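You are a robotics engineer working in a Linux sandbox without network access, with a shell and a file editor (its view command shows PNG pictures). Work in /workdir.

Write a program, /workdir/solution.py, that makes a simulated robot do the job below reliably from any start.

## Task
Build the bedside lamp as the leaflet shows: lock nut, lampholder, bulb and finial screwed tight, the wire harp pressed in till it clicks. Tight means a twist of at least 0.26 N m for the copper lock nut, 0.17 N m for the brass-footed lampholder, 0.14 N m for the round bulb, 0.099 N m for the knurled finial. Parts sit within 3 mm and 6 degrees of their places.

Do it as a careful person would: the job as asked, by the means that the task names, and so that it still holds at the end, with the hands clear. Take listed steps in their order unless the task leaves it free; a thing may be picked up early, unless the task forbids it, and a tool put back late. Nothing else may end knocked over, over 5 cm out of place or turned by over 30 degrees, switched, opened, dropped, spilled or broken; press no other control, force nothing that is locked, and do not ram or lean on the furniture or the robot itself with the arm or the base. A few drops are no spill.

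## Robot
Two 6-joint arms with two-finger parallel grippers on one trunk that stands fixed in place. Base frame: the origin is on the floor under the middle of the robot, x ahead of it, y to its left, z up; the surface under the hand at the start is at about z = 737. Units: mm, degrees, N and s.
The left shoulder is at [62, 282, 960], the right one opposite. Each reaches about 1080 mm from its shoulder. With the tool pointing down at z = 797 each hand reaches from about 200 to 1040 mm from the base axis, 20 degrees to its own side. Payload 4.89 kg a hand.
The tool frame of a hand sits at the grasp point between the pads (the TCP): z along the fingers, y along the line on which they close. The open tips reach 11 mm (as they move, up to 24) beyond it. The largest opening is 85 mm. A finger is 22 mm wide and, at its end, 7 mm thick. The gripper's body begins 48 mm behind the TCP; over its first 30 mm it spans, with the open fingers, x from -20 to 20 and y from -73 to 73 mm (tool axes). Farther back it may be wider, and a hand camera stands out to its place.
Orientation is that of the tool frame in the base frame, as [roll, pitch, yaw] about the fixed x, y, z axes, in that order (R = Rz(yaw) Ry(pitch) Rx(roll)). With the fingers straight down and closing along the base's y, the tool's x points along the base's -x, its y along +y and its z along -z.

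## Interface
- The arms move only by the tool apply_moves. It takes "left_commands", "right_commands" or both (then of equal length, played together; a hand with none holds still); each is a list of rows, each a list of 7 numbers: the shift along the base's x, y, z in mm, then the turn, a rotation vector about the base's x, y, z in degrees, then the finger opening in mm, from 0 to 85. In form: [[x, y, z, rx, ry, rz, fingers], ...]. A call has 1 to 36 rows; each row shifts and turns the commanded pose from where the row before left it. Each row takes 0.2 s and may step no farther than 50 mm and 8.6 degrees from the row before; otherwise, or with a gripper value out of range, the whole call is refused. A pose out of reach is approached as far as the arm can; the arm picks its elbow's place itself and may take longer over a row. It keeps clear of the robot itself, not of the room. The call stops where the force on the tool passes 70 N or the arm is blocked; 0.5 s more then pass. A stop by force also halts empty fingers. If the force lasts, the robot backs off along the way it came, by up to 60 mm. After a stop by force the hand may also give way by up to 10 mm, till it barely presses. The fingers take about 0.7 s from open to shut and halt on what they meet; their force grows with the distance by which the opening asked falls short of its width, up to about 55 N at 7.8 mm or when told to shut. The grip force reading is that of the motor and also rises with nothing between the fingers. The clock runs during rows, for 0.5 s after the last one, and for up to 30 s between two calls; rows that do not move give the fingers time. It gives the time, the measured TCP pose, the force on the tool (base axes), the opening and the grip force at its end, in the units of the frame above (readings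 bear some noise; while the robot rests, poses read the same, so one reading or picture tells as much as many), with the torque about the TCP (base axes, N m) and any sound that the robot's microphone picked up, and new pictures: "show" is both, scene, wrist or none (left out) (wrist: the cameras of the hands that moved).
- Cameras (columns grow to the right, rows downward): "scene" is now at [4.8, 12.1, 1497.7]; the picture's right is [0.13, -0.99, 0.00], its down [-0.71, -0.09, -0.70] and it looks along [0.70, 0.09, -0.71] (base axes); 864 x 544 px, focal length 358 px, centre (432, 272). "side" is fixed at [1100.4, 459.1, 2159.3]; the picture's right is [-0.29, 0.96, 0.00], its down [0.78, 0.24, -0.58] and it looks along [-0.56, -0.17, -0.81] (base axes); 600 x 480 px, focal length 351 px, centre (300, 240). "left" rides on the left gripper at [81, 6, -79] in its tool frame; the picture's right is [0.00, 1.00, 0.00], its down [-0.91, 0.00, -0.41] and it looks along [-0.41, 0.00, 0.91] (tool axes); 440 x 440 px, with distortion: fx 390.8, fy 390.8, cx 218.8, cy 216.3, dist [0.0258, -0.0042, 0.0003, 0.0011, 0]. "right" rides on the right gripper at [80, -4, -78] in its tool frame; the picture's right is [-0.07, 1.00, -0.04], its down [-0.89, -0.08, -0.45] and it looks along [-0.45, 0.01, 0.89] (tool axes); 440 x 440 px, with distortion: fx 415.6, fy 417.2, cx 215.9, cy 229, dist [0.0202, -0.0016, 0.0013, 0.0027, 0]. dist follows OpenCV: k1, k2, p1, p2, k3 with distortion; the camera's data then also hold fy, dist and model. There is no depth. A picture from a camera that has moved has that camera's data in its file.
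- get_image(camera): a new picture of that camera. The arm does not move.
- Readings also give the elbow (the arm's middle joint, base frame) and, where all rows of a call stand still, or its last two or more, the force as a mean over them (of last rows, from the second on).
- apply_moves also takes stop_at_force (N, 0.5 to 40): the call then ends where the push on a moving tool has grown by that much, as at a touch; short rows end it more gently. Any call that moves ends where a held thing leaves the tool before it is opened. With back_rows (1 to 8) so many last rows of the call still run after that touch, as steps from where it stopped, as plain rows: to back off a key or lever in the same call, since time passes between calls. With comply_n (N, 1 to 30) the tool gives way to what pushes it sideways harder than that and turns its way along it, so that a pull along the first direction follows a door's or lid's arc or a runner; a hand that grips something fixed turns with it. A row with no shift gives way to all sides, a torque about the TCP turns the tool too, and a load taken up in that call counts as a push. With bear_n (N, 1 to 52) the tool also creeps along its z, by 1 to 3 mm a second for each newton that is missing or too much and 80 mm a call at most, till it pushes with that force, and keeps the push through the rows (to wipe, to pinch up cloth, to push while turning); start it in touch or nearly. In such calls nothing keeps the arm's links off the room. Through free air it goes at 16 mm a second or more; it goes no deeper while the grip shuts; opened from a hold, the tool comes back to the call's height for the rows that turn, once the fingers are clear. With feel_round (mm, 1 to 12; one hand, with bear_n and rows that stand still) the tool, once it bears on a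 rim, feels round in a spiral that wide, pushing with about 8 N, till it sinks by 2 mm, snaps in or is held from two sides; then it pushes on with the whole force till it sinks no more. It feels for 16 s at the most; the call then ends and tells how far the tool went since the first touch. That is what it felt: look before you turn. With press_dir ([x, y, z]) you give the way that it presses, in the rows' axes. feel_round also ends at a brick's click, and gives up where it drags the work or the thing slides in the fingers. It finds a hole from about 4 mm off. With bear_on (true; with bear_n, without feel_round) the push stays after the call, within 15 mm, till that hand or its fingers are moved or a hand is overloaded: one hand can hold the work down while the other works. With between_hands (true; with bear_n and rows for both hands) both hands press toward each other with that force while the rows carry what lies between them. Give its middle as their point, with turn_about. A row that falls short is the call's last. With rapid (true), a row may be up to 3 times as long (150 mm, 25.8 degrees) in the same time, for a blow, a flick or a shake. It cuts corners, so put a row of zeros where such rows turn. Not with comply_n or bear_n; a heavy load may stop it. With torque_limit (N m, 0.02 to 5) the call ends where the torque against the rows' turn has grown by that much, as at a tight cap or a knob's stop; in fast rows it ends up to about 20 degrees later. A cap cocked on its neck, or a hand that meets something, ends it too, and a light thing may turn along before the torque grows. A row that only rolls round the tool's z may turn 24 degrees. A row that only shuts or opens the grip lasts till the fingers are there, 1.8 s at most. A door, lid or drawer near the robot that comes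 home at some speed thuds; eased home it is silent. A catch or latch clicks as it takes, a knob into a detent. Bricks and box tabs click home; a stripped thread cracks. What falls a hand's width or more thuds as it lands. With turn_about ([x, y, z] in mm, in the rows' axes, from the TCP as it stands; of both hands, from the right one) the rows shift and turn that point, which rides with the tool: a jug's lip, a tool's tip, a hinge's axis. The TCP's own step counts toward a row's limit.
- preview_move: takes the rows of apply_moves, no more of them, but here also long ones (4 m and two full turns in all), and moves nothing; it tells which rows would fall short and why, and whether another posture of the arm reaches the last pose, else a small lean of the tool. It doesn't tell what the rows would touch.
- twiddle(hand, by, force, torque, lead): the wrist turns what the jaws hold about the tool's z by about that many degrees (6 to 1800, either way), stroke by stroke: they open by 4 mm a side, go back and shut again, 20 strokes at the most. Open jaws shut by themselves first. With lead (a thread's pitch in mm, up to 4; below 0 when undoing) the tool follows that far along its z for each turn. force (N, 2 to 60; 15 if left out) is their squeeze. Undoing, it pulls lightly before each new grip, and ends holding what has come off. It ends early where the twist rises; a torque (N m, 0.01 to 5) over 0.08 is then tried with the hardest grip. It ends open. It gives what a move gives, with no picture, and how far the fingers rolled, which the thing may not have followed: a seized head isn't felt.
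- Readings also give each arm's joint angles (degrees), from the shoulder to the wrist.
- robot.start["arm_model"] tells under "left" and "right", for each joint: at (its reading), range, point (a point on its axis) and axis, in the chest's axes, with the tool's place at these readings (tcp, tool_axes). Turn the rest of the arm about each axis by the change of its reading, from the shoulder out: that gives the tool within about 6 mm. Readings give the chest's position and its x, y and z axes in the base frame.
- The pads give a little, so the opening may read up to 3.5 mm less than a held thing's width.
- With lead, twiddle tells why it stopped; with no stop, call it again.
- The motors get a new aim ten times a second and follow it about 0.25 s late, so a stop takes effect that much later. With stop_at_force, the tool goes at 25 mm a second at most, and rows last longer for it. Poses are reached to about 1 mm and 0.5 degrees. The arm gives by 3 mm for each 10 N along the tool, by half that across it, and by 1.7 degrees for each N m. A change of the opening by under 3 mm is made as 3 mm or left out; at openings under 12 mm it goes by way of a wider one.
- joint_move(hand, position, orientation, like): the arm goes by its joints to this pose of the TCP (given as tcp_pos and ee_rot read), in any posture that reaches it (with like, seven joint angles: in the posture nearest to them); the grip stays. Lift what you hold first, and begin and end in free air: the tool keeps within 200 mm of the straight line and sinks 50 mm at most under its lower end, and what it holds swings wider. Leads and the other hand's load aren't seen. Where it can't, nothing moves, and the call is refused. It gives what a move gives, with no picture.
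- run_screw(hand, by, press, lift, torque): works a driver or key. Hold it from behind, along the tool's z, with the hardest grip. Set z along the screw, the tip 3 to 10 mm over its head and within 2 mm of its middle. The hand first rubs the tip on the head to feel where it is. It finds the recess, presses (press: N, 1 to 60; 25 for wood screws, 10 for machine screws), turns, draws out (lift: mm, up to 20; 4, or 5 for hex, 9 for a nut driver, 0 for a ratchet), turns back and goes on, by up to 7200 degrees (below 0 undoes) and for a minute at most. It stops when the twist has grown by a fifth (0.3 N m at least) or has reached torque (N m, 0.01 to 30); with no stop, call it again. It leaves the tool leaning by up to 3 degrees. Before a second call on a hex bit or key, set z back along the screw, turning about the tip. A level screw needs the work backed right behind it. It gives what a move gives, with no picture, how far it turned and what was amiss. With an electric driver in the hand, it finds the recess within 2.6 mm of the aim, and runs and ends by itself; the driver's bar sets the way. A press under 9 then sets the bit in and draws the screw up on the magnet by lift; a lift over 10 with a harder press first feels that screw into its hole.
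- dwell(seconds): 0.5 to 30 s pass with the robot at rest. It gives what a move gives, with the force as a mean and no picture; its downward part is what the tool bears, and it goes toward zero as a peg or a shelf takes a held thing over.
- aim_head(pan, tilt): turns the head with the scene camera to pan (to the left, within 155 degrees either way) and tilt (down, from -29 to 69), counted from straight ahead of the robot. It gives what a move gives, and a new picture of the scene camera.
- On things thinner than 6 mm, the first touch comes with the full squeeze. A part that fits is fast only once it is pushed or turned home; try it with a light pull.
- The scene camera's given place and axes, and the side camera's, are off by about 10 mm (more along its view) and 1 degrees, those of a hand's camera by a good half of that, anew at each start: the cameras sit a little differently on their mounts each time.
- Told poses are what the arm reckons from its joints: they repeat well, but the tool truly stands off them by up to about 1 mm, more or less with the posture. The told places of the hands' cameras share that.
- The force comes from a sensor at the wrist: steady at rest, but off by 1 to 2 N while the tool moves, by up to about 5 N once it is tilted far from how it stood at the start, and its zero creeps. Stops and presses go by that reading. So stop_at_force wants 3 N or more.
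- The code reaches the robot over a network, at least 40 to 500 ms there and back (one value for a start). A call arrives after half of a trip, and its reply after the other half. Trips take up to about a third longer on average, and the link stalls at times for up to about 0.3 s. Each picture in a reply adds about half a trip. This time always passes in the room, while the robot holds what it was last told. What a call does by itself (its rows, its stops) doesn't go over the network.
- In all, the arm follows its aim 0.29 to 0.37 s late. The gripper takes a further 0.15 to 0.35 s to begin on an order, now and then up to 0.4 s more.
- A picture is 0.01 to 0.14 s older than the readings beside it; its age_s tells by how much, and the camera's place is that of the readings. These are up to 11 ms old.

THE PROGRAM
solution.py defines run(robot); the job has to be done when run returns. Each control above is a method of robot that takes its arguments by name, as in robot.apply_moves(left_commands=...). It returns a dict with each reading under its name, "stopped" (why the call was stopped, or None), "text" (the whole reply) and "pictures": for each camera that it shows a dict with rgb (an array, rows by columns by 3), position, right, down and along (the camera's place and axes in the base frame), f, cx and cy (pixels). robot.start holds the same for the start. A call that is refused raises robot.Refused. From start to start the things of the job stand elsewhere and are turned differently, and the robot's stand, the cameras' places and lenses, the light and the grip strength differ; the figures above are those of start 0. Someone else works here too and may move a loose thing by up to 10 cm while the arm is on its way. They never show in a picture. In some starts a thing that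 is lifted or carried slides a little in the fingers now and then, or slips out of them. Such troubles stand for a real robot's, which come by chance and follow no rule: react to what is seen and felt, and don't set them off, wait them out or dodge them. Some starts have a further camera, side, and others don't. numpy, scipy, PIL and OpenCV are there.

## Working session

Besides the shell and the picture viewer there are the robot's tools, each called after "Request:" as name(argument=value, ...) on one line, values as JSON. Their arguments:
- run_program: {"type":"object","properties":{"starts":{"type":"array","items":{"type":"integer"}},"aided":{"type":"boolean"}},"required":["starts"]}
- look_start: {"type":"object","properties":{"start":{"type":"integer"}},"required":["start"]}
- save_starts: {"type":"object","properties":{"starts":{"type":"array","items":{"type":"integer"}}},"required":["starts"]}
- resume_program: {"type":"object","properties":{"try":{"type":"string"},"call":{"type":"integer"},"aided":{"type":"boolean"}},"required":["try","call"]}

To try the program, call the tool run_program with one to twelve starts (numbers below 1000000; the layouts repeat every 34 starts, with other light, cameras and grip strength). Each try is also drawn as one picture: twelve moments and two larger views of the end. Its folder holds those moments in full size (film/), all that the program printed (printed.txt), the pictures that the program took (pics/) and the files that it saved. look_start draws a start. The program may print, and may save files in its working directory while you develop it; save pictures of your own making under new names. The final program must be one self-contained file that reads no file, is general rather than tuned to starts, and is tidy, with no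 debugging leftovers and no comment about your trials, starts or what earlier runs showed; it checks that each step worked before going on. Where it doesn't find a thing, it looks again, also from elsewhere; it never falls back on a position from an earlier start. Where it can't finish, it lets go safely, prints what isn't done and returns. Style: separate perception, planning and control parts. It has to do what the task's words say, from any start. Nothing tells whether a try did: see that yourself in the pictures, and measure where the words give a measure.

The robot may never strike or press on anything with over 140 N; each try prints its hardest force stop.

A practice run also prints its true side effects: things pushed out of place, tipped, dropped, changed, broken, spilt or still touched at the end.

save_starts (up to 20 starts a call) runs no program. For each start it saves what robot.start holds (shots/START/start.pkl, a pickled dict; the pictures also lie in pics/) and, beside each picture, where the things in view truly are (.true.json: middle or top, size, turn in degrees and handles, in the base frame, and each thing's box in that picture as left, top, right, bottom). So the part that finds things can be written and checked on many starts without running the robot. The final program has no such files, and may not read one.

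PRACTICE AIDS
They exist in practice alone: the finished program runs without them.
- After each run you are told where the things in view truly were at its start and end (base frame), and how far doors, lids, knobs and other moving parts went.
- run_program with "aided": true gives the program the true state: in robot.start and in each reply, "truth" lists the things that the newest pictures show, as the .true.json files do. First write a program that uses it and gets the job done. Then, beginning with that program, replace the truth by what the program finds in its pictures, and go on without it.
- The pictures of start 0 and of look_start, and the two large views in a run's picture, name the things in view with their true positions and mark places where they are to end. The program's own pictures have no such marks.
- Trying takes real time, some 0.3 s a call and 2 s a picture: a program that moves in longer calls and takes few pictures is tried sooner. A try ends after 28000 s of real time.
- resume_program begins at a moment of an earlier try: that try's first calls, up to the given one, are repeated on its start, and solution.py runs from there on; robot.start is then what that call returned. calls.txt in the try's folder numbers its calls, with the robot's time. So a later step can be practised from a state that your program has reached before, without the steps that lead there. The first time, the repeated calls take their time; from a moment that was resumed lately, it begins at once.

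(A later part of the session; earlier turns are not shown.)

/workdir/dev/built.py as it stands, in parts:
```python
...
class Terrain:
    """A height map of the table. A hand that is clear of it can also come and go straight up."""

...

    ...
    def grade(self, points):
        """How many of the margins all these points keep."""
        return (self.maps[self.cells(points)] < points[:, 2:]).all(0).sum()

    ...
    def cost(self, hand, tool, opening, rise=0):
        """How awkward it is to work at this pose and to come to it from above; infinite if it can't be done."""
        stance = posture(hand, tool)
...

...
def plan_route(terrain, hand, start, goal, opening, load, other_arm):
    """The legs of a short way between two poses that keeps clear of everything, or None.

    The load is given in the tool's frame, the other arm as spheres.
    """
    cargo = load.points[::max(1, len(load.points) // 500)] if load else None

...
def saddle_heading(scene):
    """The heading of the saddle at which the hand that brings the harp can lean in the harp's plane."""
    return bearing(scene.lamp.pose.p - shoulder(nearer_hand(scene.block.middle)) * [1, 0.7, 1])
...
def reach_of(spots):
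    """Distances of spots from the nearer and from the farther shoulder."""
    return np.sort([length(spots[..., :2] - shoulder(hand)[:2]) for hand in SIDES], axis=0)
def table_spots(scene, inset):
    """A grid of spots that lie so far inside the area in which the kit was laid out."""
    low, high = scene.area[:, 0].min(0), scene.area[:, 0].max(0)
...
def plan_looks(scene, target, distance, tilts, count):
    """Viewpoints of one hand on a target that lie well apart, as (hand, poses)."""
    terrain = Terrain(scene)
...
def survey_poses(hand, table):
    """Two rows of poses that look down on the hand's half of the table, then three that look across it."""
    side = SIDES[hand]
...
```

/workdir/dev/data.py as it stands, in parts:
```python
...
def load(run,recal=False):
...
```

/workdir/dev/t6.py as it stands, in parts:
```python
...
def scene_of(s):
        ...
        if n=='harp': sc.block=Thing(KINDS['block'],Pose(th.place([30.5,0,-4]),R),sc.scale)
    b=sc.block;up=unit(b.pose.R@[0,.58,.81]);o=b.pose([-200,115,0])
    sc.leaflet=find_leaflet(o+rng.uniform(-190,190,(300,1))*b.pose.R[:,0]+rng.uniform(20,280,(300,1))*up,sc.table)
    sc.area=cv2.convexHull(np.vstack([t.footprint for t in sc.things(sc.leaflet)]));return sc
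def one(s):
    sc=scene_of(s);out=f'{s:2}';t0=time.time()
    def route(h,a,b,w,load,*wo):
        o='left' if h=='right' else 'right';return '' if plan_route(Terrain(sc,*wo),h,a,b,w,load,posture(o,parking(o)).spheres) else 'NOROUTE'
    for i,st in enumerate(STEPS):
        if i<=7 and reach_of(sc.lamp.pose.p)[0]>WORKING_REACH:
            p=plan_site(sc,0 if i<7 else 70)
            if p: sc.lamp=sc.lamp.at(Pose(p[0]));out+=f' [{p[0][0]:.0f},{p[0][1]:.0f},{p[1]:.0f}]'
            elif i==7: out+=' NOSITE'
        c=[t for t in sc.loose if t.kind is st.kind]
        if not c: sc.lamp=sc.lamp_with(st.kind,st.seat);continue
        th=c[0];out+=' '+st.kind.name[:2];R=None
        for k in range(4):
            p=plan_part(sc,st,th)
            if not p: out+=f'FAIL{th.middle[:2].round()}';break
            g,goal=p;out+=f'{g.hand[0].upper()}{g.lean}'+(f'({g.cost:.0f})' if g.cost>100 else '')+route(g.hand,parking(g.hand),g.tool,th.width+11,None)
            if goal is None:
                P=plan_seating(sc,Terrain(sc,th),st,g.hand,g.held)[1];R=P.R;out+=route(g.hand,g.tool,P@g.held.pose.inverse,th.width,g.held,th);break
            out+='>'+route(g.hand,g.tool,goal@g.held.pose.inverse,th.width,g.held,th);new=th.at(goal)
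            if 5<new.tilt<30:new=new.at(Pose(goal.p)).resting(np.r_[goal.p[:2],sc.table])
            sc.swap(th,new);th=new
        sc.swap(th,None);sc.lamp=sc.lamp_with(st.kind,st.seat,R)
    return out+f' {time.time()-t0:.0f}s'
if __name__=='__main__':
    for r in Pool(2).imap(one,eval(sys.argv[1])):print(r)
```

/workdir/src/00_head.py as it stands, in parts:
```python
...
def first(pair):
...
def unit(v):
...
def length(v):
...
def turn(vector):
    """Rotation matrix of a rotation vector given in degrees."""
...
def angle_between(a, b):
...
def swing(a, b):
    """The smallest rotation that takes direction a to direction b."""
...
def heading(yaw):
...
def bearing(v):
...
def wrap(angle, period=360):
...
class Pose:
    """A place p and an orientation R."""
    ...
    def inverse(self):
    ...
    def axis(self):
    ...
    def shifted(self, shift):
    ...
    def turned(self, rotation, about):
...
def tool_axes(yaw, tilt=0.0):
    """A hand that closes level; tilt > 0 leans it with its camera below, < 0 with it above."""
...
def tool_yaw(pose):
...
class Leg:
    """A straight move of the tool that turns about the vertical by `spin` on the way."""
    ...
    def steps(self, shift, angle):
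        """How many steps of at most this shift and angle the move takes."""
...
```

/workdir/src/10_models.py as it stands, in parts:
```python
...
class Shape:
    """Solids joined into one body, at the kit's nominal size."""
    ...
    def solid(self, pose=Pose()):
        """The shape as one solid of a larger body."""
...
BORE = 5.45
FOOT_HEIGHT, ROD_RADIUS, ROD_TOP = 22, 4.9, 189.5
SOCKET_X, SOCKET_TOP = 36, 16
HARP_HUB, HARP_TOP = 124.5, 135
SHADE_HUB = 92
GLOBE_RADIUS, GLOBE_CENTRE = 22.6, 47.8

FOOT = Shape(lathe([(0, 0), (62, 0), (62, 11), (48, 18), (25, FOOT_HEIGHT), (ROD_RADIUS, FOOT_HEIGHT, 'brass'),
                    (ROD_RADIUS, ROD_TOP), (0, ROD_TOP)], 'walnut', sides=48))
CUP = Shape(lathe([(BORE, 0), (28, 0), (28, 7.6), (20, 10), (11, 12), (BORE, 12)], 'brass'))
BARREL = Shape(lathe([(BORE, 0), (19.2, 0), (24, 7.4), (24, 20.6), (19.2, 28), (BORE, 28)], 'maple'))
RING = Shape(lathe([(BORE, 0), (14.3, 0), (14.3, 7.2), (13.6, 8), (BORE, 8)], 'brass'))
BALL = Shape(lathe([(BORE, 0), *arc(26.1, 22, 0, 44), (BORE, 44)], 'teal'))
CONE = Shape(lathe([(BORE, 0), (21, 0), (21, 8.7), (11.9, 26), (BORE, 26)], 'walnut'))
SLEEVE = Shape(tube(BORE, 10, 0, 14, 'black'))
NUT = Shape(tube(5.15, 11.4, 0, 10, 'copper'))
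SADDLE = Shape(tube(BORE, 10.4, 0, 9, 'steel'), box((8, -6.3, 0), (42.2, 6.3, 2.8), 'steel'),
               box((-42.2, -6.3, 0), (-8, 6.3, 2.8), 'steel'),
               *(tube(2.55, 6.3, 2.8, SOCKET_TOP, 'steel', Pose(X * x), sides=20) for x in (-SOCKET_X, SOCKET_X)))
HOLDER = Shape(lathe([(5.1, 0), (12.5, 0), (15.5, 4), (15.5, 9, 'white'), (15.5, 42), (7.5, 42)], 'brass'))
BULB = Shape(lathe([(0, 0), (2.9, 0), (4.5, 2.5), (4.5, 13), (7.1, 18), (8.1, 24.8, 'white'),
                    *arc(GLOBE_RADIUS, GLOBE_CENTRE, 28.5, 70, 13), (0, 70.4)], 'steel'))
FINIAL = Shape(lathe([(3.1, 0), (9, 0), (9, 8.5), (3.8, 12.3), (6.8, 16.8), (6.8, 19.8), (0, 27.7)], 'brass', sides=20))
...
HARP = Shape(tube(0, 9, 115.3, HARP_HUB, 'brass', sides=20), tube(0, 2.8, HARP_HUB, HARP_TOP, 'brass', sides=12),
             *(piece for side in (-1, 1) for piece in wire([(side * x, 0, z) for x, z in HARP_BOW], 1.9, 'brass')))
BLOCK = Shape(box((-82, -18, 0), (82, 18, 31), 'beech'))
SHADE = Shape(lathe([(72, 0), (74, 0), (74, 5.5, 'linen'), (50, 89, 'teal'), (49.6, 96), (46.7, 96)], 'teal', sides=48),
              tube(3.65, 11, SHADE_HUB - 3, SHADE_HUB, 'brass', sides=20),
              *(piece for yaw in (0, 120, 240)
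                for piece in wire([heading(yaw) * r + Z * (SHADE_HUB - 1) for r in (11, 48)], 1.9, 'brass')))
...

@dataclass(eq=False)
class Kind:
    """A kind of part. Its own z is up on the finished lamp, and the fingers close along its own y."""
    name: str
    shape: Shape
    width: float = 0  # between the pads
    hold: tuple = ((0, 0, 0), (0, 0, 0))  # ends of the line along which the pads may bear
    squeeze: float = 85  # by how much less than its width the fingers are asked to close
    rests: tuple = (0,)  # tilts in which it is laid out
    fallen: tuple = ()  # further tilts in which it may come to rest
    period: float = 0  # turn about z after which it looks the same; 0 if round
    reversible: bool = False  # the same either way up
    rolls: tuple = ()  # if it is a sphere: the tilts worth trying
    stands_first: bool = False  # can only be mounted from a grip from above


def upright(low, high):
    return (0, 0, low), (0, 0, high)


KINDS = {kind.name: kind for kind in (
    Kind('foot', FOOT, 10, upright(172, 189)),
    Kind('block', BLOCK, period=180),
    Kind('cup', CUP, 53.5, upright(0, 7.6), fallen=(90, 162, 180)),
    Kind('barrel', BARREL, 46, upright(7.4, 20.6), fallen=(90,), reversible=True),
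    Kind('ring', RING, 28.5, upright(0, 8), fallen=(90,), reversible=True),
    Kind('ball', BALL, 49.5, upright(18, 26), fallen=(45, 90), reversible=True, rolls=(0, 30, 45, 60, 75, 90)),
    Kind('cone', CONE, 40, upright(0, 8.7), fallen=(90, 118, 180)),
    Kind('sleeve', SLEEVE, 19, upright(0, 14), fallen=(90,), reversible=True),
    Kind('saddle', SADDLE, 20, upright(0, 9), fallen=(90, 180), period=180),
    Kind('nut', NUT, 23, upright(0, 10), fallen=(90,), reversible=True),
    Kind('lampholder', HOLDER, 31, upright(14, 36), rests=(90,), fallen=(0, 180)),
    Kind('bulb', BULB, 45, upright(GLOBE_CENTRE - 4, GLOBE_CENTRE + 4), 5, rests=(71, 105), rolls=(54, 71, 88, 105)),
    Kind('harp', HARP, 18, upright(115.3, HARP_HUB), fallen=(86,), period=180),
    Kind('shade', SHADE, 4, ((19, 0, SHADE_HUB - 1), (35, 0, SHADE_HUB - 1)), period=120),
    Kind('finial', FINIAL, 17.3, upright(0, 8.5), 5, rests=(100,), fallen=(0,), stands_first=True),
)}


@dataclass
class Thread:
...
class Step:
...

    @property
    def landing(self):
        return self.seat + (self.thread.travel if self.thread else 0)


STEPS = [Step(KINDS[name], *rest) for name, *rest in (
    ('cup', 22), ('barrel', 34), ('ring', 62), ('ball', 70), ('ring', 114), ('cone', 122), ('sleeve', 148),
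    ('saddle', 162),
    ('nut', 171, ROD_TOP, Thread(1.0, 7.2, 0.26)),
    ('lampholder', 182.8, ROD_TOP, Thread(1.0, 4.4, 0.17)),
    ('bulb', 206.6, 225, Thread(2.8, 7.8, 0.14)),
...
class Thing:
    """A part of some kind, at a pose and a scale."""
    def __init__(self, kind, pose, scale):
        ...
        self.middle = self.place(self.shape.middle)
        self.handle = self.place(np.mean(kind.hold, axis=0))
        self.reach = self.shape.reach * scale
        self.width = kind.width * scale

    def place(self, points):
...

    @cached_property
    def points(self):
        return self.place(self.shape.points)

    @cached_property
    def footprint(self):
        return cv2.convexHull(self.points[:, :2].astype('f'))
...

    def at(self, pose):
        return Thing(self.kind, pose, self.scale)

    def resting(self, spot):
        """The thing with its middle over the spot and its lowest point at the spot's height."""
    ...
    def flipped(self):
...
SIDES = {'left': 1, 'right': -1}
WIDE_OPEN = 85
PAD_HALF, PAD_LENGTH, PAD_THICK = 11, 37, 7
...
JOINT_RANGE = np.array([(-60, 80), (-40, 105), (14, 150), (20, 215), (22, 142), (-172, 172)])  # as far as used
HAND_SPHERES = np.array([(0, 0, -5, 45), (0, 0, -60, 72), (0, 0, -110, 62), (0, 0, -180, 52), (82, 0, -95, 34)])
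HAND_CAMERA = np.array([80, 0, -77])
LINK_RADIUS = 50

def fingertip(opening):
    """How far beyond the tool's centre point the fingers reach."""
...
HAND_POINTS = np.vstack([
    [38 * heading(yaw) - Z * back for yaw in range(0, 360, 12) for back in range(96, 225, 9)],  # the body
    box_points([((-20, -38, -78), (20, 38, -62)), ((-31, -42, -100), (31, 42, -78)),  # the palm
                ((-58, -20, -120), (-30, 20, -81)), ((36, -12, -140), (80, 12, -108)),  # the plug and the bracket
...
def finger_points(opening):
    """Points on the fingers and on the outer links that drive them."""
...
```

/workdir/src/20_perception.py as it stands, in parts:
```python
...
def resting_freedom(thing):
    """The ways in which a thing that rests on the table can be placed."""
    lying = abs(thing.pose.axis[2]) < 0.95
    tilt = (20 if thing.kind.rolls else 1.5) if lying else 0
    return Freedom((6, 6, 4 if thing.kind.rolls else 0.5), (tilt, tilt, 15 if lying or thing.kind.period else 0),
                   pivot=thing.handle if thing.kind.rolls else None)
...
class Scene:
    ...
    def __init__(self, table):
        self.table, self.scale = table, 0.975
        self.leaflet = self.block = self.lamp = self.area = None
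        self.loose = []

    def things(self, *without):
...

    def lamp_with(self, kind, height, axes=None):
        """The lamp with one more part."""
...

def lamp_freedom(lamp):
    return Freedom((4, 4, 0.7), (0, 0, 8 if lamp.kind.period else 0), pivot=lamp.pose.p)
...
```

```bash
cd /workdir && python3 - <<'E'
p='src/10_models.py';s=open(p).read()
a=s.index("@dataclass(eq=False)\nclass Kind:");b=s.index("@dataclass\nclass Thread:")
s=s[:a]+'''@dataclass(eq=False)
class Hold:
    """A round stretch of a part on which the pads can bear: its width and the ends of its axis."""
    width: float
    ends: np.ndarray
    cost: float = 0


def waist(width, low, high, x=0, cost=0):
    return Hold(width, np.array([(x, 0, low), (x, 0, high)]), cost)


@dataclass(eq=False)
class Kind:
    """A kind of part. Its own z is up on the finished lamp."""
    name: str
    shape: Shape
    holds: list = field(default_factory=lambda: [waist(0, 0, 0)])
    squeeze: float = 85  # by how much less than its width the fingers are asked to close
    rests: tuple = (0,)  # tilts in which it is laid out
    fallen: tuple = ()  # further tilts in which it may come to rest
    period: int = 0  # turn about z after which it looks the same; 0 if round
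    reversible: bool = False  # the same either way up
    rolls: tuple = ()  # if it is a sphere: the tilts worth trying
    perches: bool = False  # sits so loosely on its thread that it is started before it is let go


KINDS = {kind.name: kind for kind in (
    Kind('foot', FOOT, [waist(10, 172, 189)]),
    Kind('block', BLOCK, period=180),
    Kind('cup', CUP, [waist(54, 0, 7.6)], fallen=(90, 162, 180)),
    Kind('barrel', BARREL, [waist(46, 7.4, 20.6)], fallen=(90,), reversible=True),
    Kind('ring', RING, [waist(28.5, 0, 8)], fallen=(90,), reversible=True),
    Kind('ball', BALL, [waist(50, 18, 26)], fallen=(45, 90), reversible=True, rolls=(0, 30, 45, 60, 75, 90)),
    Kind('cone', CONE, [waist(40, 0, 8.7)], fallen=(90, 118, 180)),
    Kind('sleeve', SLEEVE, [waist(19, 0, 14)], fallen=(90,), reversible=True),
    Kind('saddle', SADDLE, [waist(20, 0, 9), *(waist(12.6, 0, SOCKET_TOP, x, 40) for x in (-SOCKET_X, SOCKET_X))],
         fallen=(90, 180), period=180),
    Kind('nut', NUT, [waist(23, 0, 10)], fallen=(90,), reversible=True),
    Kind('lampholder', HOLDER, [waist(31, 20, 40)], rests=(90,), fallen=(0, 180), perches=True),
    Kind('bulb', BULB, [waist(45, GLOBE_CENTRE - 4, GLOBE_CENTRE + 4)], squeeze=5, rests=(71, 105),
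         rolls=(54, 71, 88, 105)),
    Kind('harp', HARP, [waist(18, 115.3, HARP_HUB), waist(5.6, HARP_HUB, HARP_TOP, cost=25)], fallen=(86,), period=180),
    Kind('shade', SHADE, [Hold(4, np.outer((19, 35), heading(yaw)) + Z * (SHADE_HUB - 1)) for yaw in (0, 120, 240)],
         period=120),
    Kind('finial', FINIAL, [waist(17.8, 0, 8.5)], squeeze=5, rests=(100,), fallen=(0,), perches=True),
)}


'''+s[b:]
s=s.replace("self.handle = self.place(np.mean(kind.hold, axis=0))","self.handle = self.place(kind.holds[0].ends.mean(0))")
s=s.replace("        self.width = kind.width * scale\n","")
s=s.replace('''    def at(self, pose):
        return Thing(''','''    @property
    def lying(self):
        return abs(self.pose.axis[2]) < 0.95

    def at(self, pose):
        return Thing(''')
open(p,'w').write(s)
E
cat > src/30_planning.py <<'E'


# ======================================================================================
# Planning
# ======================================================================================

FINGER_ROOM = 11  # by how much the fingers open beyond a part's width
HOVER = 45  # how far above a grasp the hand stops to look
WORKING_REACH = 765  # from a shoulder, within which a hand can point straight down over the whole lamp
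ROLL_LIMIT = 165  # how far the wrist is rolled either way


def parking(hand):
    return Pose(shoulder(hand) + [420, 40 * SIDES[hand], 130], tool_axes(0))


def nearer_hand(point):
    return min(SIDES, key=lambda hand: length(point - shoulder(hand)))


def other_hand(hand):
    return next(name for name in SIDES if name != hand)


def reach_of(spots):
    """Distances of spots from the nearer and from the farther shoulder."""
    return np.sort([length(spots[..., :2] - shoulder(hand)[:2]) for hand in SIDES], axis=0)


def gap_between(spheres, others):
    return (cdist(spheres[:, :3], others[:, :3]) - spheres[:, 3:] - others[:, 3]).min()


class Terrain:
    """A height map of the table. A hand that is clear of it can also come and go straight up."""

    CELL, ORIGIN, SIZE = 2.0, np.array([350.0, -650.0]), np.array([500, 750])
    MARGINS = (2, 4, 8, 14, 22, LINK_RADIUS + 6)  # the grades of clearance, and the one for the arm's links
    ROOMY = 3  # the grade wanted on the way
    NEIGHBOURS = 150  # how high the things beside the kit are taken to be

    def __init__(self, scene, *without):
        self.table, self.waiting_arm = scene.table, scene.waiting_arm
        heights = np.full(self.SIZE, -1e3, 'f')
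        for thing in scene.things(*without):
            np.maximum.at(heights, self.cells(thing.points), thing.points[:, 2].astype('f'))
        maps = []
        for inner, margin in zip((0, *self.MARGINS), self.MARGINS):
            size = 2 * round((margin - inner) / self.CELL) + 1
            heights = cv2.dilate(heights, cv2.getStructuringElement(cv2.MORPH_ELLIPSE, (size, size)))
            maps.append(heights + margin - 1.5)
        self.maps = np.dstack(maps)
        self.across, self.sides = Y, np.array([-1e4, 1e4])
        if scene.area is not None:
            self.across = scene.block.pose.R[:, 0]
            self.sides = np.percentile(scene.area[:, 0] @ self.across[:2], [0, 100])

    def cells(self, points):
        return tuple(np.clip(((points[:, :2] - self.ORIGIN) / self.CELL).astype(int), 0, self.SIZE - 1).T)

    @cached_property
    def _distances(self):
        return cv2.distanceTransform((self.maps[..., 0] < 0).astype(np.uint8), cv2.DIST_L2, 5) * self.CELL

    def room(self, spots):
        """The distance from each spot to the nearest thing."""
        return self._distances[self.cells(spots)]

    def grade(self, points):
        """How many of the margins all these points keep."""
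        return (self.maps[self.cells(points)] < points[:, 2:]).all(0).sum()

    def clearance(self, stance, opening):
        """The grade of an arm's clearance (0 if it touches), and how far it reaches out low over the neighbours."""
        fingers, body = stance.tool(finger_points(round(opening))), stance.tool(HAND_POINTS)
        lowest = min(fingers[:, 2].min(), body[:, 2].min() - 2.5, stance.links[:, 2].min() - self.MARGINS[-1])
        if lowest < self.table or self.grade(stance.links) < len(self.MARGINS):
            return 0, 0
        points = np.vstack([fingers, body, *(stance.links + (side * self.across - Z) * 40 for side in (-1, 1))])
        low = points[points[:, 2] < self.table + self.NEIGHBOURS] @ self.across
        beyond = max(self.sides[0] - low.min(initial=1e4), low.max(initial=-1e4) - self.sides[1], 0)
        return max(min(self.grade(fingers), self.grade(body) - 1), 0), beyond

    def cost(self, hand, tool, opening, rise=HOVER + 10):
        """How awkward it is to work at this pose and to come to it from above; infinite if it can't be done."""
        stance = posture(hand, tool)
        above = stance and posture(hand, tool.shifted(Z * rise))
        grade, beyond = self.clearance(stance, opening) if above else (0, 0)
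        if not grade or (self.waiting_arm and gap_between(above.spheres, self.waiting_arm.spheres) < 50):
            return np.inf
        joints = np.array([stance.joints, above.joints])
        spare = np.minimum(joints - JOINT_RANGE[:, 0], JOINT_RANGE[:, 1] - joints).min(0)
        return ((40, 18, 7, 2, 0)[grade - 1] + 5 * np.sqrt(max(beyond - 20, 0)) + np.maximum(14 - spare, 0).sum()
                + 0.02 * abs(stance.joints[5]))


def plan_route(terrain, hand, start, goal, opening, load, other_arm):
    """The legs of a short way between two poses that keeps clear of everything, or None.

    The load is given in the tool's frame, the other arm as spheres.
    """
    cargo = load.points[::max(1, len(load.points) // 500)] if load else None

    def passable(leg):
        last = None
        for share in np.linspace(0, 1, int(leg.steps(16, 7)) + 2):
            stance = posture(hand, leg.at(share), slack=3)
            if not stance or (last and abs(stance.joints - last.joints).max() > 60):
                return False
            if gap_between(stance.spheres, other_arm) < (0 if leg.plumb else 15):
                return False
            if not leg.plumb:
                grade, beyond = terrain.clearance(stance, opening)
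                if load:
                    grade = min(grade, terrain.grade(stance.tool(cargo)) - 1)
                if grade < terrain.ROOMY or beyond > 30:
                    return False
            last = stance
        return True

    def connect(a, b):
        legs = [Leg(a, b)]
        if not legs[0].plumb:
            lowest = min(min(pose.p[2] - 35, pose(cargo)[:, 2].min() if load else 1e4) for pose in (a, b))
            legs = [*legs, Leg(a, b, legs[0].spin - np.copysign(360, legs[0].spin))] if lowest > terrain.table + 55 else []
        return next(filter(passable, legs), None)

    nodes = []
    for pose in (start, goal):
        nodes += [pose.shifted(Z * rise) for rise in (20, 45, 80, 120, 160, 200, 250, 320, 390)
                  if pose.p[2] + rise < terrain.table + 500]
        inward = unit((shoulder(hand) * [1, 0.3, 1] - pose.p) * [1, 1, 0])
        nodes += [Pose(np.r_[(pose.p + inward * back)[:2], terrain.table + height], axes)
                  for back, height in ((-60, 260), (70, 200), (140, 280), (200, 400))
                  for axes in (pose.R, tool_axes(tool_yaw(pose)))]
    nodes += [parking(hand).shifted([90, -SIDES[hand] * inward, rise]) for inward, rise in ((50, 0), (220, 70))]
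    nodes = [start, goal] + [node for node in nodes if posture(hand, node)]

    def effort(i, j):
        return Leg(nodes[i], nodes[j]).steps(1, 0.2) + 0.2 * length(nodes[i].p - nodes[j].p)

    ways = {0: []}
    remaining = [effort(i, 1) for i in range(len(nodes))]
    queue = [(effort(0, j) + remaining[j], 0, j) for j in range(1, len(nodes))]
    heapq.heapify(queue)
    while queue and 1 not in ways:
        total, i, j = heapq.heappop(queue)
        leg = j not in ways and connect(nodes[i], nodes[j])
        if leg:
            ways[j] = ways[i] + [leg]
            for k in set(range(len(nodes))) - set(ways):
                heapq.heappush(queue, (total - remaining[j] + 60 + effort(j, k) + remaining[k], j, k))
    return ways.get(1)


@dataclass
class Grasp:
    """A way to take a part: where the tool closes, and how the part then lies in the tool's frame."""
    hand: str
    thing: Thing
    hold: Hold
    tool: Pose
    held: Thing
    skew: float = 0  # by how much the closing fingers turn the part
    cost: float = 0

    @property
    def width(self):
        return self.hold.width * self.thing.scale

    @property
    def opening(self):
        return min(self.width + FINGER_ROOM + 0.45 * self.skew, WIDE_OPEN)

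    @property
    def lean(self):
        """The angle between the hand and the part's axis."""
        return angle_between(self.held.pose.axis, -Z)

    @property
    def nudges(self):
        """Whether it is only good for turning the part to a better heading."""
        return self.skew > 8

    def tool_for(self, pose):
        """The tool pose that brings the part to this pose."""
        return pose @ self.held.pose.inverse


@dataclass
class Move:
    """A grasp, and where to set the part down if it can't go straight on the lamp."""
    grasp: Grasp
    goal: Pose = None


PAD_ACROSS, PAD_DEPTHS = np.arange(-10, 10.1, 1), np.arange(1, 20, 0.5)
PAD_SPOTS = np.array([(x, 0, -depth) for x in PAD_ACROSS for depth in PAD_DEPTHS])


def place_pads(thing, hold, axes, table):
    """The tool pose that lays most of the hold well inside the pads, and how firm that is (0 to 1).

    The pads stay off the table and off the rest of the part, and above its underside so that it can be set down.
    """
    centre, half = thing.place(hold.ends.mean(0)), hold.width * thing.scale / 2
    contact = PAD_SPOTS[:, None] + (thing.place(np.linspace(*hold.ends, 9)) - centre) @ axes
    firmness = np.sqrt(np.clip(np.minimum(PAD_HALF - abs(contact[..., 0]), -contact[..., 2]) / 6, 0, 1)).mean(1)
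    outside = half + FINGER_ROOM / 2 + PAD_THICK
    corners = np.array([(x, y, 0) for x in (-PAD_HALF, PAD_HALF) for y in (-outside, outside)])
    corners = centre + (corners - PAD_SPOTS[:, None]) @ axes.T
    underside = -2.5 if thing.kind.perches and thing.lying else 1.3
    allowed = (corners[..., 2].min(1) > table + 1.3) & (((corners - thing.pose.p) @ thing.pose.axis).min(1) > underside)
    x, y, z = ((thing.points[length(thing.points - centre) < outside + 25] - centre) @ axes).T
    swept = (abs(y) > half + 2) & (abs(y) < outside + 7)
    under_pad = abs(x[swept] + PAD_ACROSS[:, None]) < PAD_HALF + 1.5
    allowed &= (PAD_DEPTHS < np.where(under_pad, z[swept], 99).min(1, initial=99)[:, None] - 1.3).ravel()
    best = np.argmax((firmness - 0.003 * length(PAD_SPOTS)) * allowed)
    return Pose(centre - axes @ (PAD_SPOTS[best] + Z * fingertip(2 * half)), axes), firmness[best] * allowed[best]


def make_grasp(hand, thing, hold, axes, table, most_skew=90):
    """The grasp with the hand in these axes, or None if the pads get no good hold."""
    start, end = thing.place(hold.ends)
    squared = end - start - axes[:, 1] * (axes[:, 1] @ (end - start))
    skew = angle_between(end - start, squared) if length(squared) > 1 else 90
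    sphere = thing.kind.rolls and thing.lying
    if skew > (60 if sphere else most_skew):
        return None
    settled = thing if sphere else thing.at(thing.pose.turned(swing(end - start, squared), (start + end) / 2))
    tool, firmness = place_pads(settled, hold, axes, table)
    held = thing.at(tool.inverse @ settled.pose)
    behind_fingers = held.place(Z * hold.ends[0, 2])[0] < -15
    cost = hold.cost + 60 * (1 - firmness) + 50 * abs(axes[2, 1]) + 0.4 * skew + 30 * behind_fingers
    return Grasp(hand, thing, hold, tool, held, 0 if sphere else skew, cost) if firmness > 0.3 else None


def regrasp(grasp, thing, table):
    """The same grasp on the part as it has been seen since, or None."""
    if thing.pose.axis @ grasp.thing.pose.axis < 0:
        thing = thing.flipped()
    column = 2 if thing.lying else 0
    spin = bearing(thing.pose.R[:, column]) - bearing(grasp.thing.pose.R[:, column])
    return make_grasp(grasp.hand, thing, grasp.hold, turn(Z * spin) @ grasp.tool.R, table)


def plan_grasps(scene, thing, hands=tuple(SIDES), cramped=False):
    """The best grasp for each hand and each way the part can lie in it, the best first.

    Only for a part that is hemmed in are hands tried that close askew.
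    """
    terrain, best = Terrain(scene, thing), {}
    askew = cramped and thing.lying
    yaws = bearing(thing.pose.R[:, 2 if thing.lying else 0]) + np.arange(0, 360, 7.5 if cramped else 15)
    for yaw, tilt, side in itertools.product(yaws, range(-60, 56, 5), (0, -10, 10, -20, 20) if askew else (0,)):
        axes = turn(heading(yaw) * side) @ tool_axes(yaw, tilt)
        reaching = [hand for hand in hands if posture(hand, Pose(thing.handle - 20 * axes[:, 2], axes), slack=15)]
        for hold in thing.kind.holds if reaching else ():
            grasp = make_grasp(None, thing, hold, axes, scene.table, 46 if askew and not side else 8)
            for hand in reaching if grasp else ():
                lie = np.round(grasp.held.pose.R[:, 0 if thing.kind.period else 2:] * 12)
                key = (hand, hold, grasp.nudges, *lie.ravel())
                cost = grasp.cost + terrain.cost(hand, grasp.tool, grasp.opening)
                if cost < (best[key].cost if key in best else np.inf):
                    best[key] = replace(grasp, hand=hand, cost=cost)
    grasps = sorted(best.values(), key=lambda grasp: grasp.cost)
    if not grasps and not cramped:
        return plan_grasps(scene, thing, hands, cramped=True)
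    return [grasp for grasp in grasps if not grasp.nudges] or grasps[:1]


def saddle_heading(scene):
    """The heading of the saddle at which the hand that brings the harp can lean in the harp's plane."""
    return bearing(scene.lamp.pose.p - shoulder(nearer_hand(scene.block.middle)) * [1, 0.7, 1])


def plan_seating(scene, terrain, step, grasp):
    """The best heading of the part on the lamp, with its cost."""
    kind = step.kind
    rise = (scene.lamp.shape.height - step.landing) * scene.scale + 25
    options = []
    for yaw in {'harp': (0, 180), 'shade': range(30, 360, 60)}.get(kind.name, range(0, 360, 15)):
        pose = scene.on_lamp(kind, step.landing, yaw).pose
        tool = grasp.tool_for(pose)
        cost = terrain.cost(grasp.hand, tool.shifted(Z * 2), grasp.width + FINGER_ROOM, rise)
        if kind.name == 'saddle':
            cost += 0.4 * abs(wrap(bearing(pose.R[:, 0]) - saddle_heading(scene), 180))
        if kind.perches and cost < np.inf:
            cost += 2 * abs(wound(grasp.hand, tool) + ROLL_LIMIT - 20)
        options.append((cost, yaw))
    return min(options)


def wound(hand, tool):
    """How far the wrist is rolled in the sense that tightens."""
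    return SIDES[hand] * posture(hand, tool, slack=180).joints[5]


def plan_mounting(scene, step, grasps):
    """The best of the grasps with which the part can go straight on the lamp, or None."""
    terrain = Terrain(scene, grasps[0].thing)
    least, best = np.inf, None
    for grasp in grasps:
        if grasp.cost < least and grasp.lean < (3 if step.kind.perches else 100):
            cost = grasp.cost + plan_seating(scene, terrain, step, grasp)[0] + 0.1 * grasp.lean
            least, best = min((least, best), (cost, Move(grasp)), key=first)
    return best


def table_spots(scene, inset):
    """A grid of spots that lie so far inside the area in which the kit was laid out."""
    low, high = scene.area[:, 0].min(0), scene.area[:, 0].max(0)
    grid = itertools.product(*(np.arange(a, b, 10.0) for a, b in zip(low, high)))
    return np.array([(*xy, scene.table) for xy in grid if cv2.pointPolygonTest(scene.area, xy, True) > inset])


def free_spots(scene, terrain, radius, count=8):
    """Roomy spots that are easy to reach and away from where the lamp is or will pass, the best first."""
    spots = table_spots(scene, 30)
    lane = np.linspace(scene.lamp.pose.p, scene.lamp.pose.p if scene.site is None else scene.site, 16)
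    room = np.minimum(terrain.room(spots), cdist(spots, lane).min(1) - FOOT_RADIUS) - radius
    to_builder = length((spots - shoulder(nearer_hand(lane[-1])))[:, :2])
    merit = (np.minimum(room, 70) - 0.6 * np.maximum(to_builder - 840, 0) - 0.15 * np.maximum(reach_of(spots)[1] - 880, 0)
             - 0.8 * np.maximum(190 - length(spots - lane[-1]), 0))
    chosen = []
    for spot in spots[room > 12][np.argsort(-merit[room > 12])]:
        if len(chosen) < count and all(length(spot - other) > 45 for other in chosen):
            chosen.append(spot)
    return chosen


def plan_set_down(terrain, spots, grasp, axes):
    """Poses in which the part can be set down tilted as in these axes, with their costs, the best first."""
    options = []
    for yaw in range(0, 360, 20):
        pose = grasp.held.at(Pose(R=turn(Z * yaw) @ axes)).resting(np.zeros(3)).pose
        for rank, spot in enumerate(spots):
            cost = terrain.cost(grasp.hand, grasp.tool_for(pose.shifted(spot + Z * 2)), grasp.width + FINGER_ROOM)
            options.append((cost + 2 * rank + 0.01 * abs(wrap(yaw)), pose.shifted(spot)))
    return sorted((option for option in options if option[0] < np.inf), key=first)


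def plan_turning(scene, grasps):
    """A move that leaves the part nearer to upright, or None.

    A lying part is stood up, leaning so little that it rocks upright; an inverted one is laid on its side.
    """
    thing = grasps[0].thing
    terrain = Terrain(scene, thing)
    spots = free_spots(scene, terrain, thing.reach, 5)
    least, best = np.inf, None
    for tilt, grasp in itertools.product((0, 8, 16, 24) if thing.tilt < 135 else (85,), grasps):
        up = grasp.held.pose.axis
        own = grasp.cost + (tilt if thing.tilt < 135 else 0)
        if own < least and abs(up[1]) < 0.2 and tilt < grasp.lean < tilt + 76:
            axes = swing(turn(unit(np.cross(up, -Z)) * tilt) @ up, Z) @ grasp.held.pose.R
            for cost, goal in plan_set_down(terrain, spots, grasp, axes)[:1]:
                least, best = min((least, best), (own + cost, Move(grasp, goal)), key=first)
    return best


def plan_shifting(scene, grasps, suits=lambda scene, part: True):
    """A move that takes the part, lying as it does, to a free spot and a heading that suit, or None."""
    if grasps and grasps[0].nudges:
        return Move(grasps[0])
    for hand in dict.fromkeys(grasp.hand for grasp in grasps):
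        for grasp in [grasp for grasp in grasps if grasp.hand == hand][:2]:
            thing, tried = grasp.thing, []
            terrain = Terrain(scene, thing)
            spots = free_spots(scene, terrain, length(thing.footprint[:, 0] - thing.middle[:2]).max())
            for _, goal in plan_set_down(terrain, spots, grasp, thing.pose.R):
                if len(tried) < 8 and all(length(goal.p - other.p) > 90 or (
                        thing.lying and angle_between(goal.axis, other.axis) > 50) for other in tried):
                    tried.append(goal)
                    after, part = copy.copy(scene), thing.at(goal)
                    after.swap(thing, part)
                    if suits(after, part):
                        return Move(grasp, goal)
    return None


def plan_part(scene, step, thing):
    """The next move that brings a part nearer to its place on the lamp, or None."""
    def progress(state, grasps):
        if not grasps or grasps[0].nudges:
            return None
        return plan_mounting(state, step, grasps) or (plan_turning(state, grasps) if thing.tilt > 40 else None)

    grasps = plan_grasps(scene, thing)
    return progress(scene, grasps) or plan_shifting(scene, grasps, lambda state, part: progress(state, plan_grasps(state, part)))


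def plan_harp_aside(scene, harp, thing):
    """How one hand can hold the harp out of the way while the other fetches a part from beside it.

    Gives the harp's move and the part's, or None.
    """
    without = copy.copy(scene)
    without.swap(harp, None)
    terrain = Terrain(without)
    spots = sorted(free_spots(without, terrain, 10, 20), key=lambda spot: -length(spot - thing.middle))
    for hand in sorted(SIDES, key=lambda name: length(thing.middle - shoulder(name))):
        helper = other_hand(hand)
        without.waiting_arm = None
        if not plan_grasps(without, thing, [hand]):
            continue
        spots.sort(key=lambda spot: -SIDES[helper] * spot[1])
        for grasp in plan_grasps(scene, harp, [helper])[:2]:
            for _, goal in plan_set_down(terrain, [spot + Z * 6 for spot in spots[:6]], grasp, harp.pose.R)[:12:3]:
                without.waiting_arm = posture(helper, grasp.tool_for(goal), slack=5)
                waiting = copy.copy(without)
                waiting.swap(None, harp.at(goal))
                move = plan_shifting(waiting, plan_grasps(waiting, thing, [hand]))
                if move:
                    return Move(grasp, goal), move
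    return None


def plan_site(scene):
    """A spot for the lamp within a hand's working reach, and the parts that are in the way; or None, []."""
    lamp, radius = scene.lamp, FOOT_RADIUS * scene.scale
    parts = [thing for thing in scene.loose if thing.kind.name != 'harp']
    fixtures = Terrain(scene, lamp, *parts)
    spots = table_spots(scene, radius - 15) if scene.site is None else scene.site[None]
    options = [(np.inf, None, [])]
    for spot, near, far in zip(spots, *reach_of(spots)):
        lane = np.linspace(lamp.pose.p, spot, 24)
        room = fixtures.room(lane) - radius
        if near < WORKING_REACH - 8 and far < 960 and room[-1] > 25 and room.min() > min(6, room[0] - 2):
            gaps = {part: cdist(lane[:, :2], part.footprint[:, 0]).min(1) - radius for part in parts}
            in_way = [part for part, gap in gaps.items() if gap.min() < min(8, gap[0] - 1)
                      or gap[-1] < (65 if part.lying or part.kind.perches or part.kind.name == 'saddle' else 28)]
            cost = 0.4 * max(far - 850, 0) + 0.1 * length(spot - lamp.pose.p) + 0.5 * max(60 - room[-1], 0)
            options.append((cost + sum(25 + part.reach for part in in_way), spot, in_way))
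    return min(options, key=first)[1:]


def plan_sliding(scene, site):
    """The grasp on the lamp's rod with which it can be taken straight to the site, or None."""
    terrain, way = Terrain(scene, scene.lamp), (site - scene.lamp.pose.p) * [1, 1, 0]
    options = [(grasp.cost + 0.2 * grasp.lean + max(terrain.cost(grasp.hand, grasp.tool.shifted(way * share), grasp.opening)
                                                    for share in (0.25, 0.5, 0.75, 1)), grasp)
               for grasp in plan_grasps(scene, scene.lamp)]
    return min([(np.inf, None), *options], key=first)[1]


def plan_screwing(scene, part):
    """The grasp from straight above with which a part on the lamp is turned, with the wrist rolled to its middle."""
    hand = nearer_hand(part.middle)
    axes = tool_axes(wound(hand, Pose(part.handle + Z * 15, tool_axes(0))))
    return make_grasp(hand, part, part.kind.holds[0], axes, scene.table)


def plan_sightings(scene, grasp, part):
    """Two poses, to either side, from which the hand that holds the part over the lamp sees the lamp's top."""
    top = scene.lamp.place(Z * scene.lamp.shape.height)
    over = grasp.tool_for(Pose(top + Z * 25, part.pose.R))
    ahead, aside = heading(tool_yaw(over)), heading(tool_yaw(over) + 90)
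    poses = []
    for side in (-1, 1):
        options = [(angle_between(pose.inverse(top) - HAND_CAMERA, HAND_GAZE) - 0.6 * across + 0.1 * abs(along), pose)
                   for across, along in itertools.product((42, 25, 0), (-25, 0, 25, 50))
                   for pose in [over.shifted(aside * side * across + ahead * along)] if posture(grasp.hand, pose)]
        poses.append(min(options, key=first, default=(0, over))[1])
    return poses


def plan_looks(scene, target, distance, tilts, count):
    """Viewpoints of one hand on a target that lie well apart, as (hand, poses)."""
    terrain, hand = Terrain(scene), nearer_hand(target)
    chosen = []
    for more, tilt, yaw in itertools.product((0, 70, 140), tilts, (0, -35, 35, -70, 70)):
        axes = tool_axes(bearing(target - shoulder(hand)) + yaw, tilt)
        pose = Pose(target - axes @ (HAND_CAMERA + (distance + more) * HAND_GAZE), axes)
        stance = pose.p[2] > scene.table + 110 and posture(hand, pose)
        if stance and len(chosen) < count and all(length(pose(HAND_CAMERA) - other(HAND_CAMERA)) > 70 for other in chosen):
            grade, beyond = terrain.clearance(stance, WIDE_OPEN)
            if grade > terrain.ROOMY and beyond < 20:
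                chosen.append(pose)
    return hand, chosen


def survey_poses(hand, height):
    """Two rows of poses that look down on the hand's half of the table, then three that look across it."""
    side = SIDES[hand]
    rows = [(680, 50, -20, -9), (690, 195, 10, -10), (690, 345, -10, -10),
            (825, 345, -15, 0), (810, 195, 10, 0), (770, 65, -15, 3),
            (790, 290, -45, 25), (715, 40, 0, 30), (740, -30, 32, 18)]
    poses = []
    for x, y, yaw, tilt in rows:
        pose = Pose((x + 15 * side * (y < 100), 85 + side * y, height), tool_axes(side * yaw, tilt))
        poses += [nearer for back in range(0, 120, 15) for nearer in [pose.shifted(-X * back)] if posture(hand, nearer)][:1]
    return poses
E
python3 - <<'E'
p='/workdir/src/10_models.py';s=open(p).read()
s=s.replace("FOOT_HEIGHT, ROD_RADIUS, ROD_TOP = 22, 4.9, 189.5","FOOT_RADIUS, FOOT_HEIGHT, ROD_RADIUS, ROD_TOP = 62, 22, 4.9, 189.5")
s=s.replace("""[(0, 0), (62, 0), (62, 11), (48, 18), (25, FOOT_HEIGHT), (ROD_RADIUS, FOOT_HEIGHT, 'brass'),
                    (ROD_RADIUS, ROD_TOP)""","""[(0, 0), (FOOT_RADIUS, 0), (FOOT_RADIUS, 11), (48, 18), (25, FOOT_HEIGHT),
                    (ROD_RADIUS, FOOT_HEIGHT, 'brass'), (ROD_RADIUS, ROD_TOP)""")
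s=s.replace("HAND_CAMERA = np.array([80, 0, -77])","HAND_CAMERA = np.array([80, 0, -77])\nHAND_GAZE = np.array([-0.37, 0, 0.93])  # the middle of what the camera sees beside the fingers")
open(p,'w').write(s)
p='/workdir/src/00_head.py';s=open(p).read()
s+='''
    @cached_property
    def plumb(self):
        """Whether it only goes up or down."""
        return length((self.end.p - self.start.p)[:2]) < 4 and length(self.lean + Z * self.spin) < 2.5
'''
open(p,'w').write(s)
p='/workdir/src/20_perception.py';s=open(p).read()
s=s.replace('''        self.leaflet = self.block = self.lamp = self.area = None
        self.loose = []
''','''        self.leaflet = self.block = self.lamp = None
        self.loose = []
        self.area = None  # outline of the place that the kit took up when it was first seen
        self.site = None  # where the lamp is about to be moved
        self.waiting_arm = None  # posture of an arm that holds something aside
''')
s=s.replace('''    lying = abs(thing.pose.axis[2]) < 0.95
    tilt = (20 if thing.kind.rolls else 1.5) if lying else 0
    return Freedom((6, 6, 4 if thing.kind.rolls else 0.5), (tilt, tilt, 15 if lying or thing.kind.period else 0),''','''    tilt = (20 if thing.kind.rolls else 1.5) if thing.lying else 0
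    return Freedom((6, 6, 4 if tilt > 5 else 0.5), (tilt, tilt, 15 if thing.lying or thing.kind.period else 0),''')
open(p,'w').write(s)
p='/workdir/dev/t6.py';s=open(p).read()
a=s.index("def one(s):")
s=s[:a]+'''def one(s):
    sc=scene_of(s);out=[f'{s:2}'];t0=time.time()
    def route(h,a,b,w,load,*wo):
        o=other_hand(h);return '' if plan_route(Terrain(sc,*wo),h,a,b,w,load,(sc.waiting_arm or posture(o,parking(o))).spheres) else 'NOROUTE'
    def take(g):
        out.append(f'{g.hand[0].upper()}{g.lean*np.sign(-g.held.pose.axis[0]):.0f}'+('h%d'%g.thing.kind.holds.index(g.hold))*(g.hold.cost>0)+(f'({g.cost:.0f})' if g.cost>75 else '')+route(g.hand,parking(g.hand),g.tool,g.opening,None))
    def shift(m):
        g,goal=m.grasp,m.goal;th=g.thing;take(g)
        if g.nudges: out.append('~');new=th.at(g.tool@g.held.pose)
        else:
            out.append('>'+route(g.hand,g.tool,g.tool_for(goal),g.width,g.held,th));new=th.at(goal)
            if 5<new.tilt<30:out.append(f't{new.tilt:.0f}');new=new.at(Pose(goal.p)).resting(np.r_[goal.p[:2],sc.table])
        sc.swap(th,new);return new
    def room(th):
        harp=next((t for t in sc.loose if t.kind.name=='harp' and t is not th),None);p=harp and length(harp.middle-th.middle)<230 and plan_harp_aside(sc,harp,th)
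        if p:
            out.append('{');h=shift(p[0]);sc.waiting_arm=posture(p[0].grasp.hand,p[0].grasp.tool_for(p[0].goal),5);shift(p[1]);sc.waiting_arm=None;sc.swap(h,harp);out.append('}');return True
        for o in sorted(sc.loose,key=lambda o:length(o.middle-th.middle)-o.reach):
            if o is not th and o is not harp and length(o.middle-th.middle)<o.reach+100:
                m=plan_shifting(sc,plan_grasps(sc,o))
                if m: out.append('<'+o.kind.name[:2]);shift(m);return True
        out.append(f'FAIL{th.middle[:2].round()}')
    def site(force):
        for _ in range(8):
            if reach_of(sc.lamp.pose.p)[0]<=WORKING_REACH: return
            p,way=plan_site(sc)
            if p is None: out.append(' NOSITE'*force);return
            if way and not force: return
            sc.site=p
            if way:
                m=next(filter(None,(plan_shifting(sc,plan_grasps(sc,w)) for w in way)),None);out.append(' x'+(m.grasp.thing if m else way[0]).kind.name[:2])
                if m: shift(m)
                elif not room(way[0]): return
            else:
                out.append(f' [{p[0]:.0f},{p[1]:.0f}]'+'NOSLIDE'*(not plan_sliding(sc,p)));sc.lamp=sc.lamp.at(Pose(p));sc.site=None
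        out.append('STUCK')
    for i,st in enumerate(STEPS):
        if i<=7: site(i==7)
        out.append(' '+st.kind.name[:2]);R=turn(Z*saddle_heading(sc))
        for k in range(6):
            th=next((t for t in sc.loose[::-1] if t.kind is st.kind),None)
            if not th: break
            m=plan_part(sc,st,th)
            if not m:
                if room(th): continue
                break
            if m.goal or m.grasp.nudges: shift(m);continue
            g=m.grasp;take(g);P=sc.on_lamp(st.kind,st.landing,plan_seating(sc,Terrain(sc,th),st,g)[1]);R=P.pose.R;W=[g.tool,*plan_sightings(sc,g,P),g.tool_for(P.pose)]
            out+=[route(g.hand,a,b,g.width,g.held,th).replace('E',f'E{j}') for j,(a,b) in enumerate(zip(W,W[1:]))];break
        else: out.append('LOOP')
        sc.swap(th,None)
        if st.thread:
            g=plan_screwing(sc,sc.on_lamp(st.kind,st.landing))
            if not posture(g.hand,g.tool.shifted(Z*60)): out.append('NOSCREW')
        sc.lamp=sc.lamp_with(st.kind,st.seat,R)
    return ''.join(out).replace('-0','0')+f' {time.time()-t0:.0f}s'
if __name__=='__main__':
    for r in Pool(2).imap(one,eval(sys.argv[1])):print(r,flush=True)
'''
s=s.replace("rng.uniform(-190,190,(300,1))","rng.uniform(-192,192,(300,1))").replace("b.pose([-200,115,0])","b.pose([-205,110,0])")
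open(p,'w').write(s)
p='/workdir/src/20_perception.py';s=open(p).read()
a=s.index("    def lamp_with(");b=s.index("def lamp_freedom")
s=s[:a]+'''    def lamp_with(self, kind, height, axes):
        """The lamp with one more part. The first part that isn't round gives the lamp its heading."""
        lamp = self.lamp
        pose = lamp.pose if lamp.kind.period else Pose(lamp.pose.p, turn(Z * bearing(axes[:, 0])))
        part = kind.shape.solid(Pose(Z * height, turn(Z * bearing(pose.R.T @ axes[:, 0]))))
        return Thing(replace(lamp.kind, shape=Shape(lamp.shape.solid(), part), period=lamp.kind.period or kind.period),
                     pose, lamp.scale)


'''+s[b:]
open(p,'w').write(s)
E
cd /workdir; export OMP_NUM_THREADS=1; timeout 575 python3 dev/t6.py "[5,8,9,11,12,13,14,15,16,20,22,23,28,29,31,32,33,0,1,6,7]"
```

```text
 5 cuL40 baR45 [719,74] riL-30 baR50 riR0 coL0 slR0 saR0 nuL35 laR-55>L0 buL-30 haR45 shL30 fiR129~R124>R-89>t24R0 28s
 8 cuR40 baR45 riL40 baL-35 riR15 coL20 slR15 xlaR125> xbuR-45> [718,101] saR0 nuL15 laR55>R0 buL45 haR40 shL0 fiR-85>t24L35>L0 33s
 9 cuR40 baL45 [731,-160] riL35 baL-30 riR0 coR0 slR0 saR40h1 nuR0 laR-55>R0 buR37 haR0 shL30 fiL-80>t16L0>R0 26s
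11 cuR45 baR45 [762,139] riR5>L40 baR50 riR10 coR30(76) slL0 saL0 nuL0 la{L35>R120>}L50>L0 buR67 haR45 shL25 fiR-80>t16L0 32s
12 cuR40 baL40 riL40 baL35 riL5 [697,41] coR0 slL0 saR0 nuR0 laL75>t24L0 buR67 haR40 shL0 fiR-80>t24L0 25s
13 cuL40 baR45 [675,158] riL-35 baL35 riL0 co{L45>R15>}R0 slL0 saL0 nuL0 laL-60>R0 buL35 haR40 shL0 fi 25s
14 cuL40 baR45 [693,166] riL40 baL50 riL0 coL0 slL0 saL0h1 nuL0 laL-60>L0 buR30 haR40 shL0 fiR-78NOROUTE~R-78NOROUTE>NOROUTEt24L45>L0 32s
15 cuR-55 baL45 riL40 baR50 riL0 coL10 slR45 xnuL10> [661,317] saL0 nuL0 laL-50>L0 buR79 haL35 shL0NOROUTE0 fiR110>R-85>t24R0>L0 33s
16 cuL45 baL45 riL-30 baL50 riL0 coL0 [654,200] slL0 saL0 nuR25 laR70>t16L0 buR39 haL40 shL0 fiR-85>t24FAIL[679.  12.] 34s
20 cuR40 baR45 riR40 baR50 riL5 coR-40(101) slL45 xlaR125> [736,96] saR0 nuL0 laR55>R0 buL-104>R45 haR40 shL40 fiR-80>t24L45>L0 31s
22 [761,142] cuL40 baL45 riL-30 baR50 riL0 coL0 slL0 saL0 nuR45(119) laL-95>t24L0 buR-81(78) haR45 shL5 fiR-85>t24L0 30s
23 cuL40 [670,203] ba{L45>R25>}L45 riR40 baR50 riL5 coL0 slL0 saR5 nuL0 laL-60>L0 buR-47 haR40 shL0 fiR115>R-80>t16FAIL[703. -19.] 38s
28 cuL40 baL45 riL45 [639,243] baR50 riL0 coL0 slL0 saR15 nuL10 laL50>L0 buR-39(78) haR45 shL0 fiR-80>t24FAIL[774.  83.] 34s
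29 cuR45 baR45 [739,89] riL45 baR50 riR40 coR0 slL0 saR0 nuL15 laL60>t8R0 buR-59 haR40 shL40 fiR-85>t24L45>L0 29s
31 cuR45 ba{L20>R-45(105)>}R45 riL40 baL-50 riL5 coL5 slL5 xnuR15> [786,208] saL0 nuL0 laL-50>L0 buL25 haL10 shL0 fiL-80>t16L0 34s
32 cuL40 baR45 riL-45 baR50 riL10 coL10 slL25 xfiR105> [696,13] saL-45h1 nuR0 laL40>R0 buR35 haR45 shL5 fiL-85>t24L0 22s
33 cuL40 baR45 [704,34] ri{L40>R15>}R-30 baR35 riR0 coR10 slL0 saR5h2(91) nuL0 laL50>R0 buL35 haR40 shL0 fiR-85>t24R0 28s
 0 cuL45 baR45 riR40 [730,96] baR50 riL0 coL0 slL10 saL35 nuL10 laL-45>R0 buR80 haR40 shL5 fiR-85>t24L0 24s
 1 cuR-5NOROUTE>NOROUTER40 baR45 riR40 baR50 riR25(77) coR15 slR0 saR0 nuL20 laL55>R0 buR-59 haR10 shL10 fiR-80>t16R0 26s
 6 cuR40 baL45 riL40 baL50 riR20 coL10 [682,-26] slL0 saL0 nuR0 laL-55>R0 buR70NOROUTE haR0 shL10 fiL-85>t24L0 25s
 7 [726,103] cuL40 baR45 riL40 baR50 riR0 coL0 slL0 saR20 nuL0 laL-70>R0 buL35 haR45 shL0 fiR-105>R-85>t24L0 23s
```

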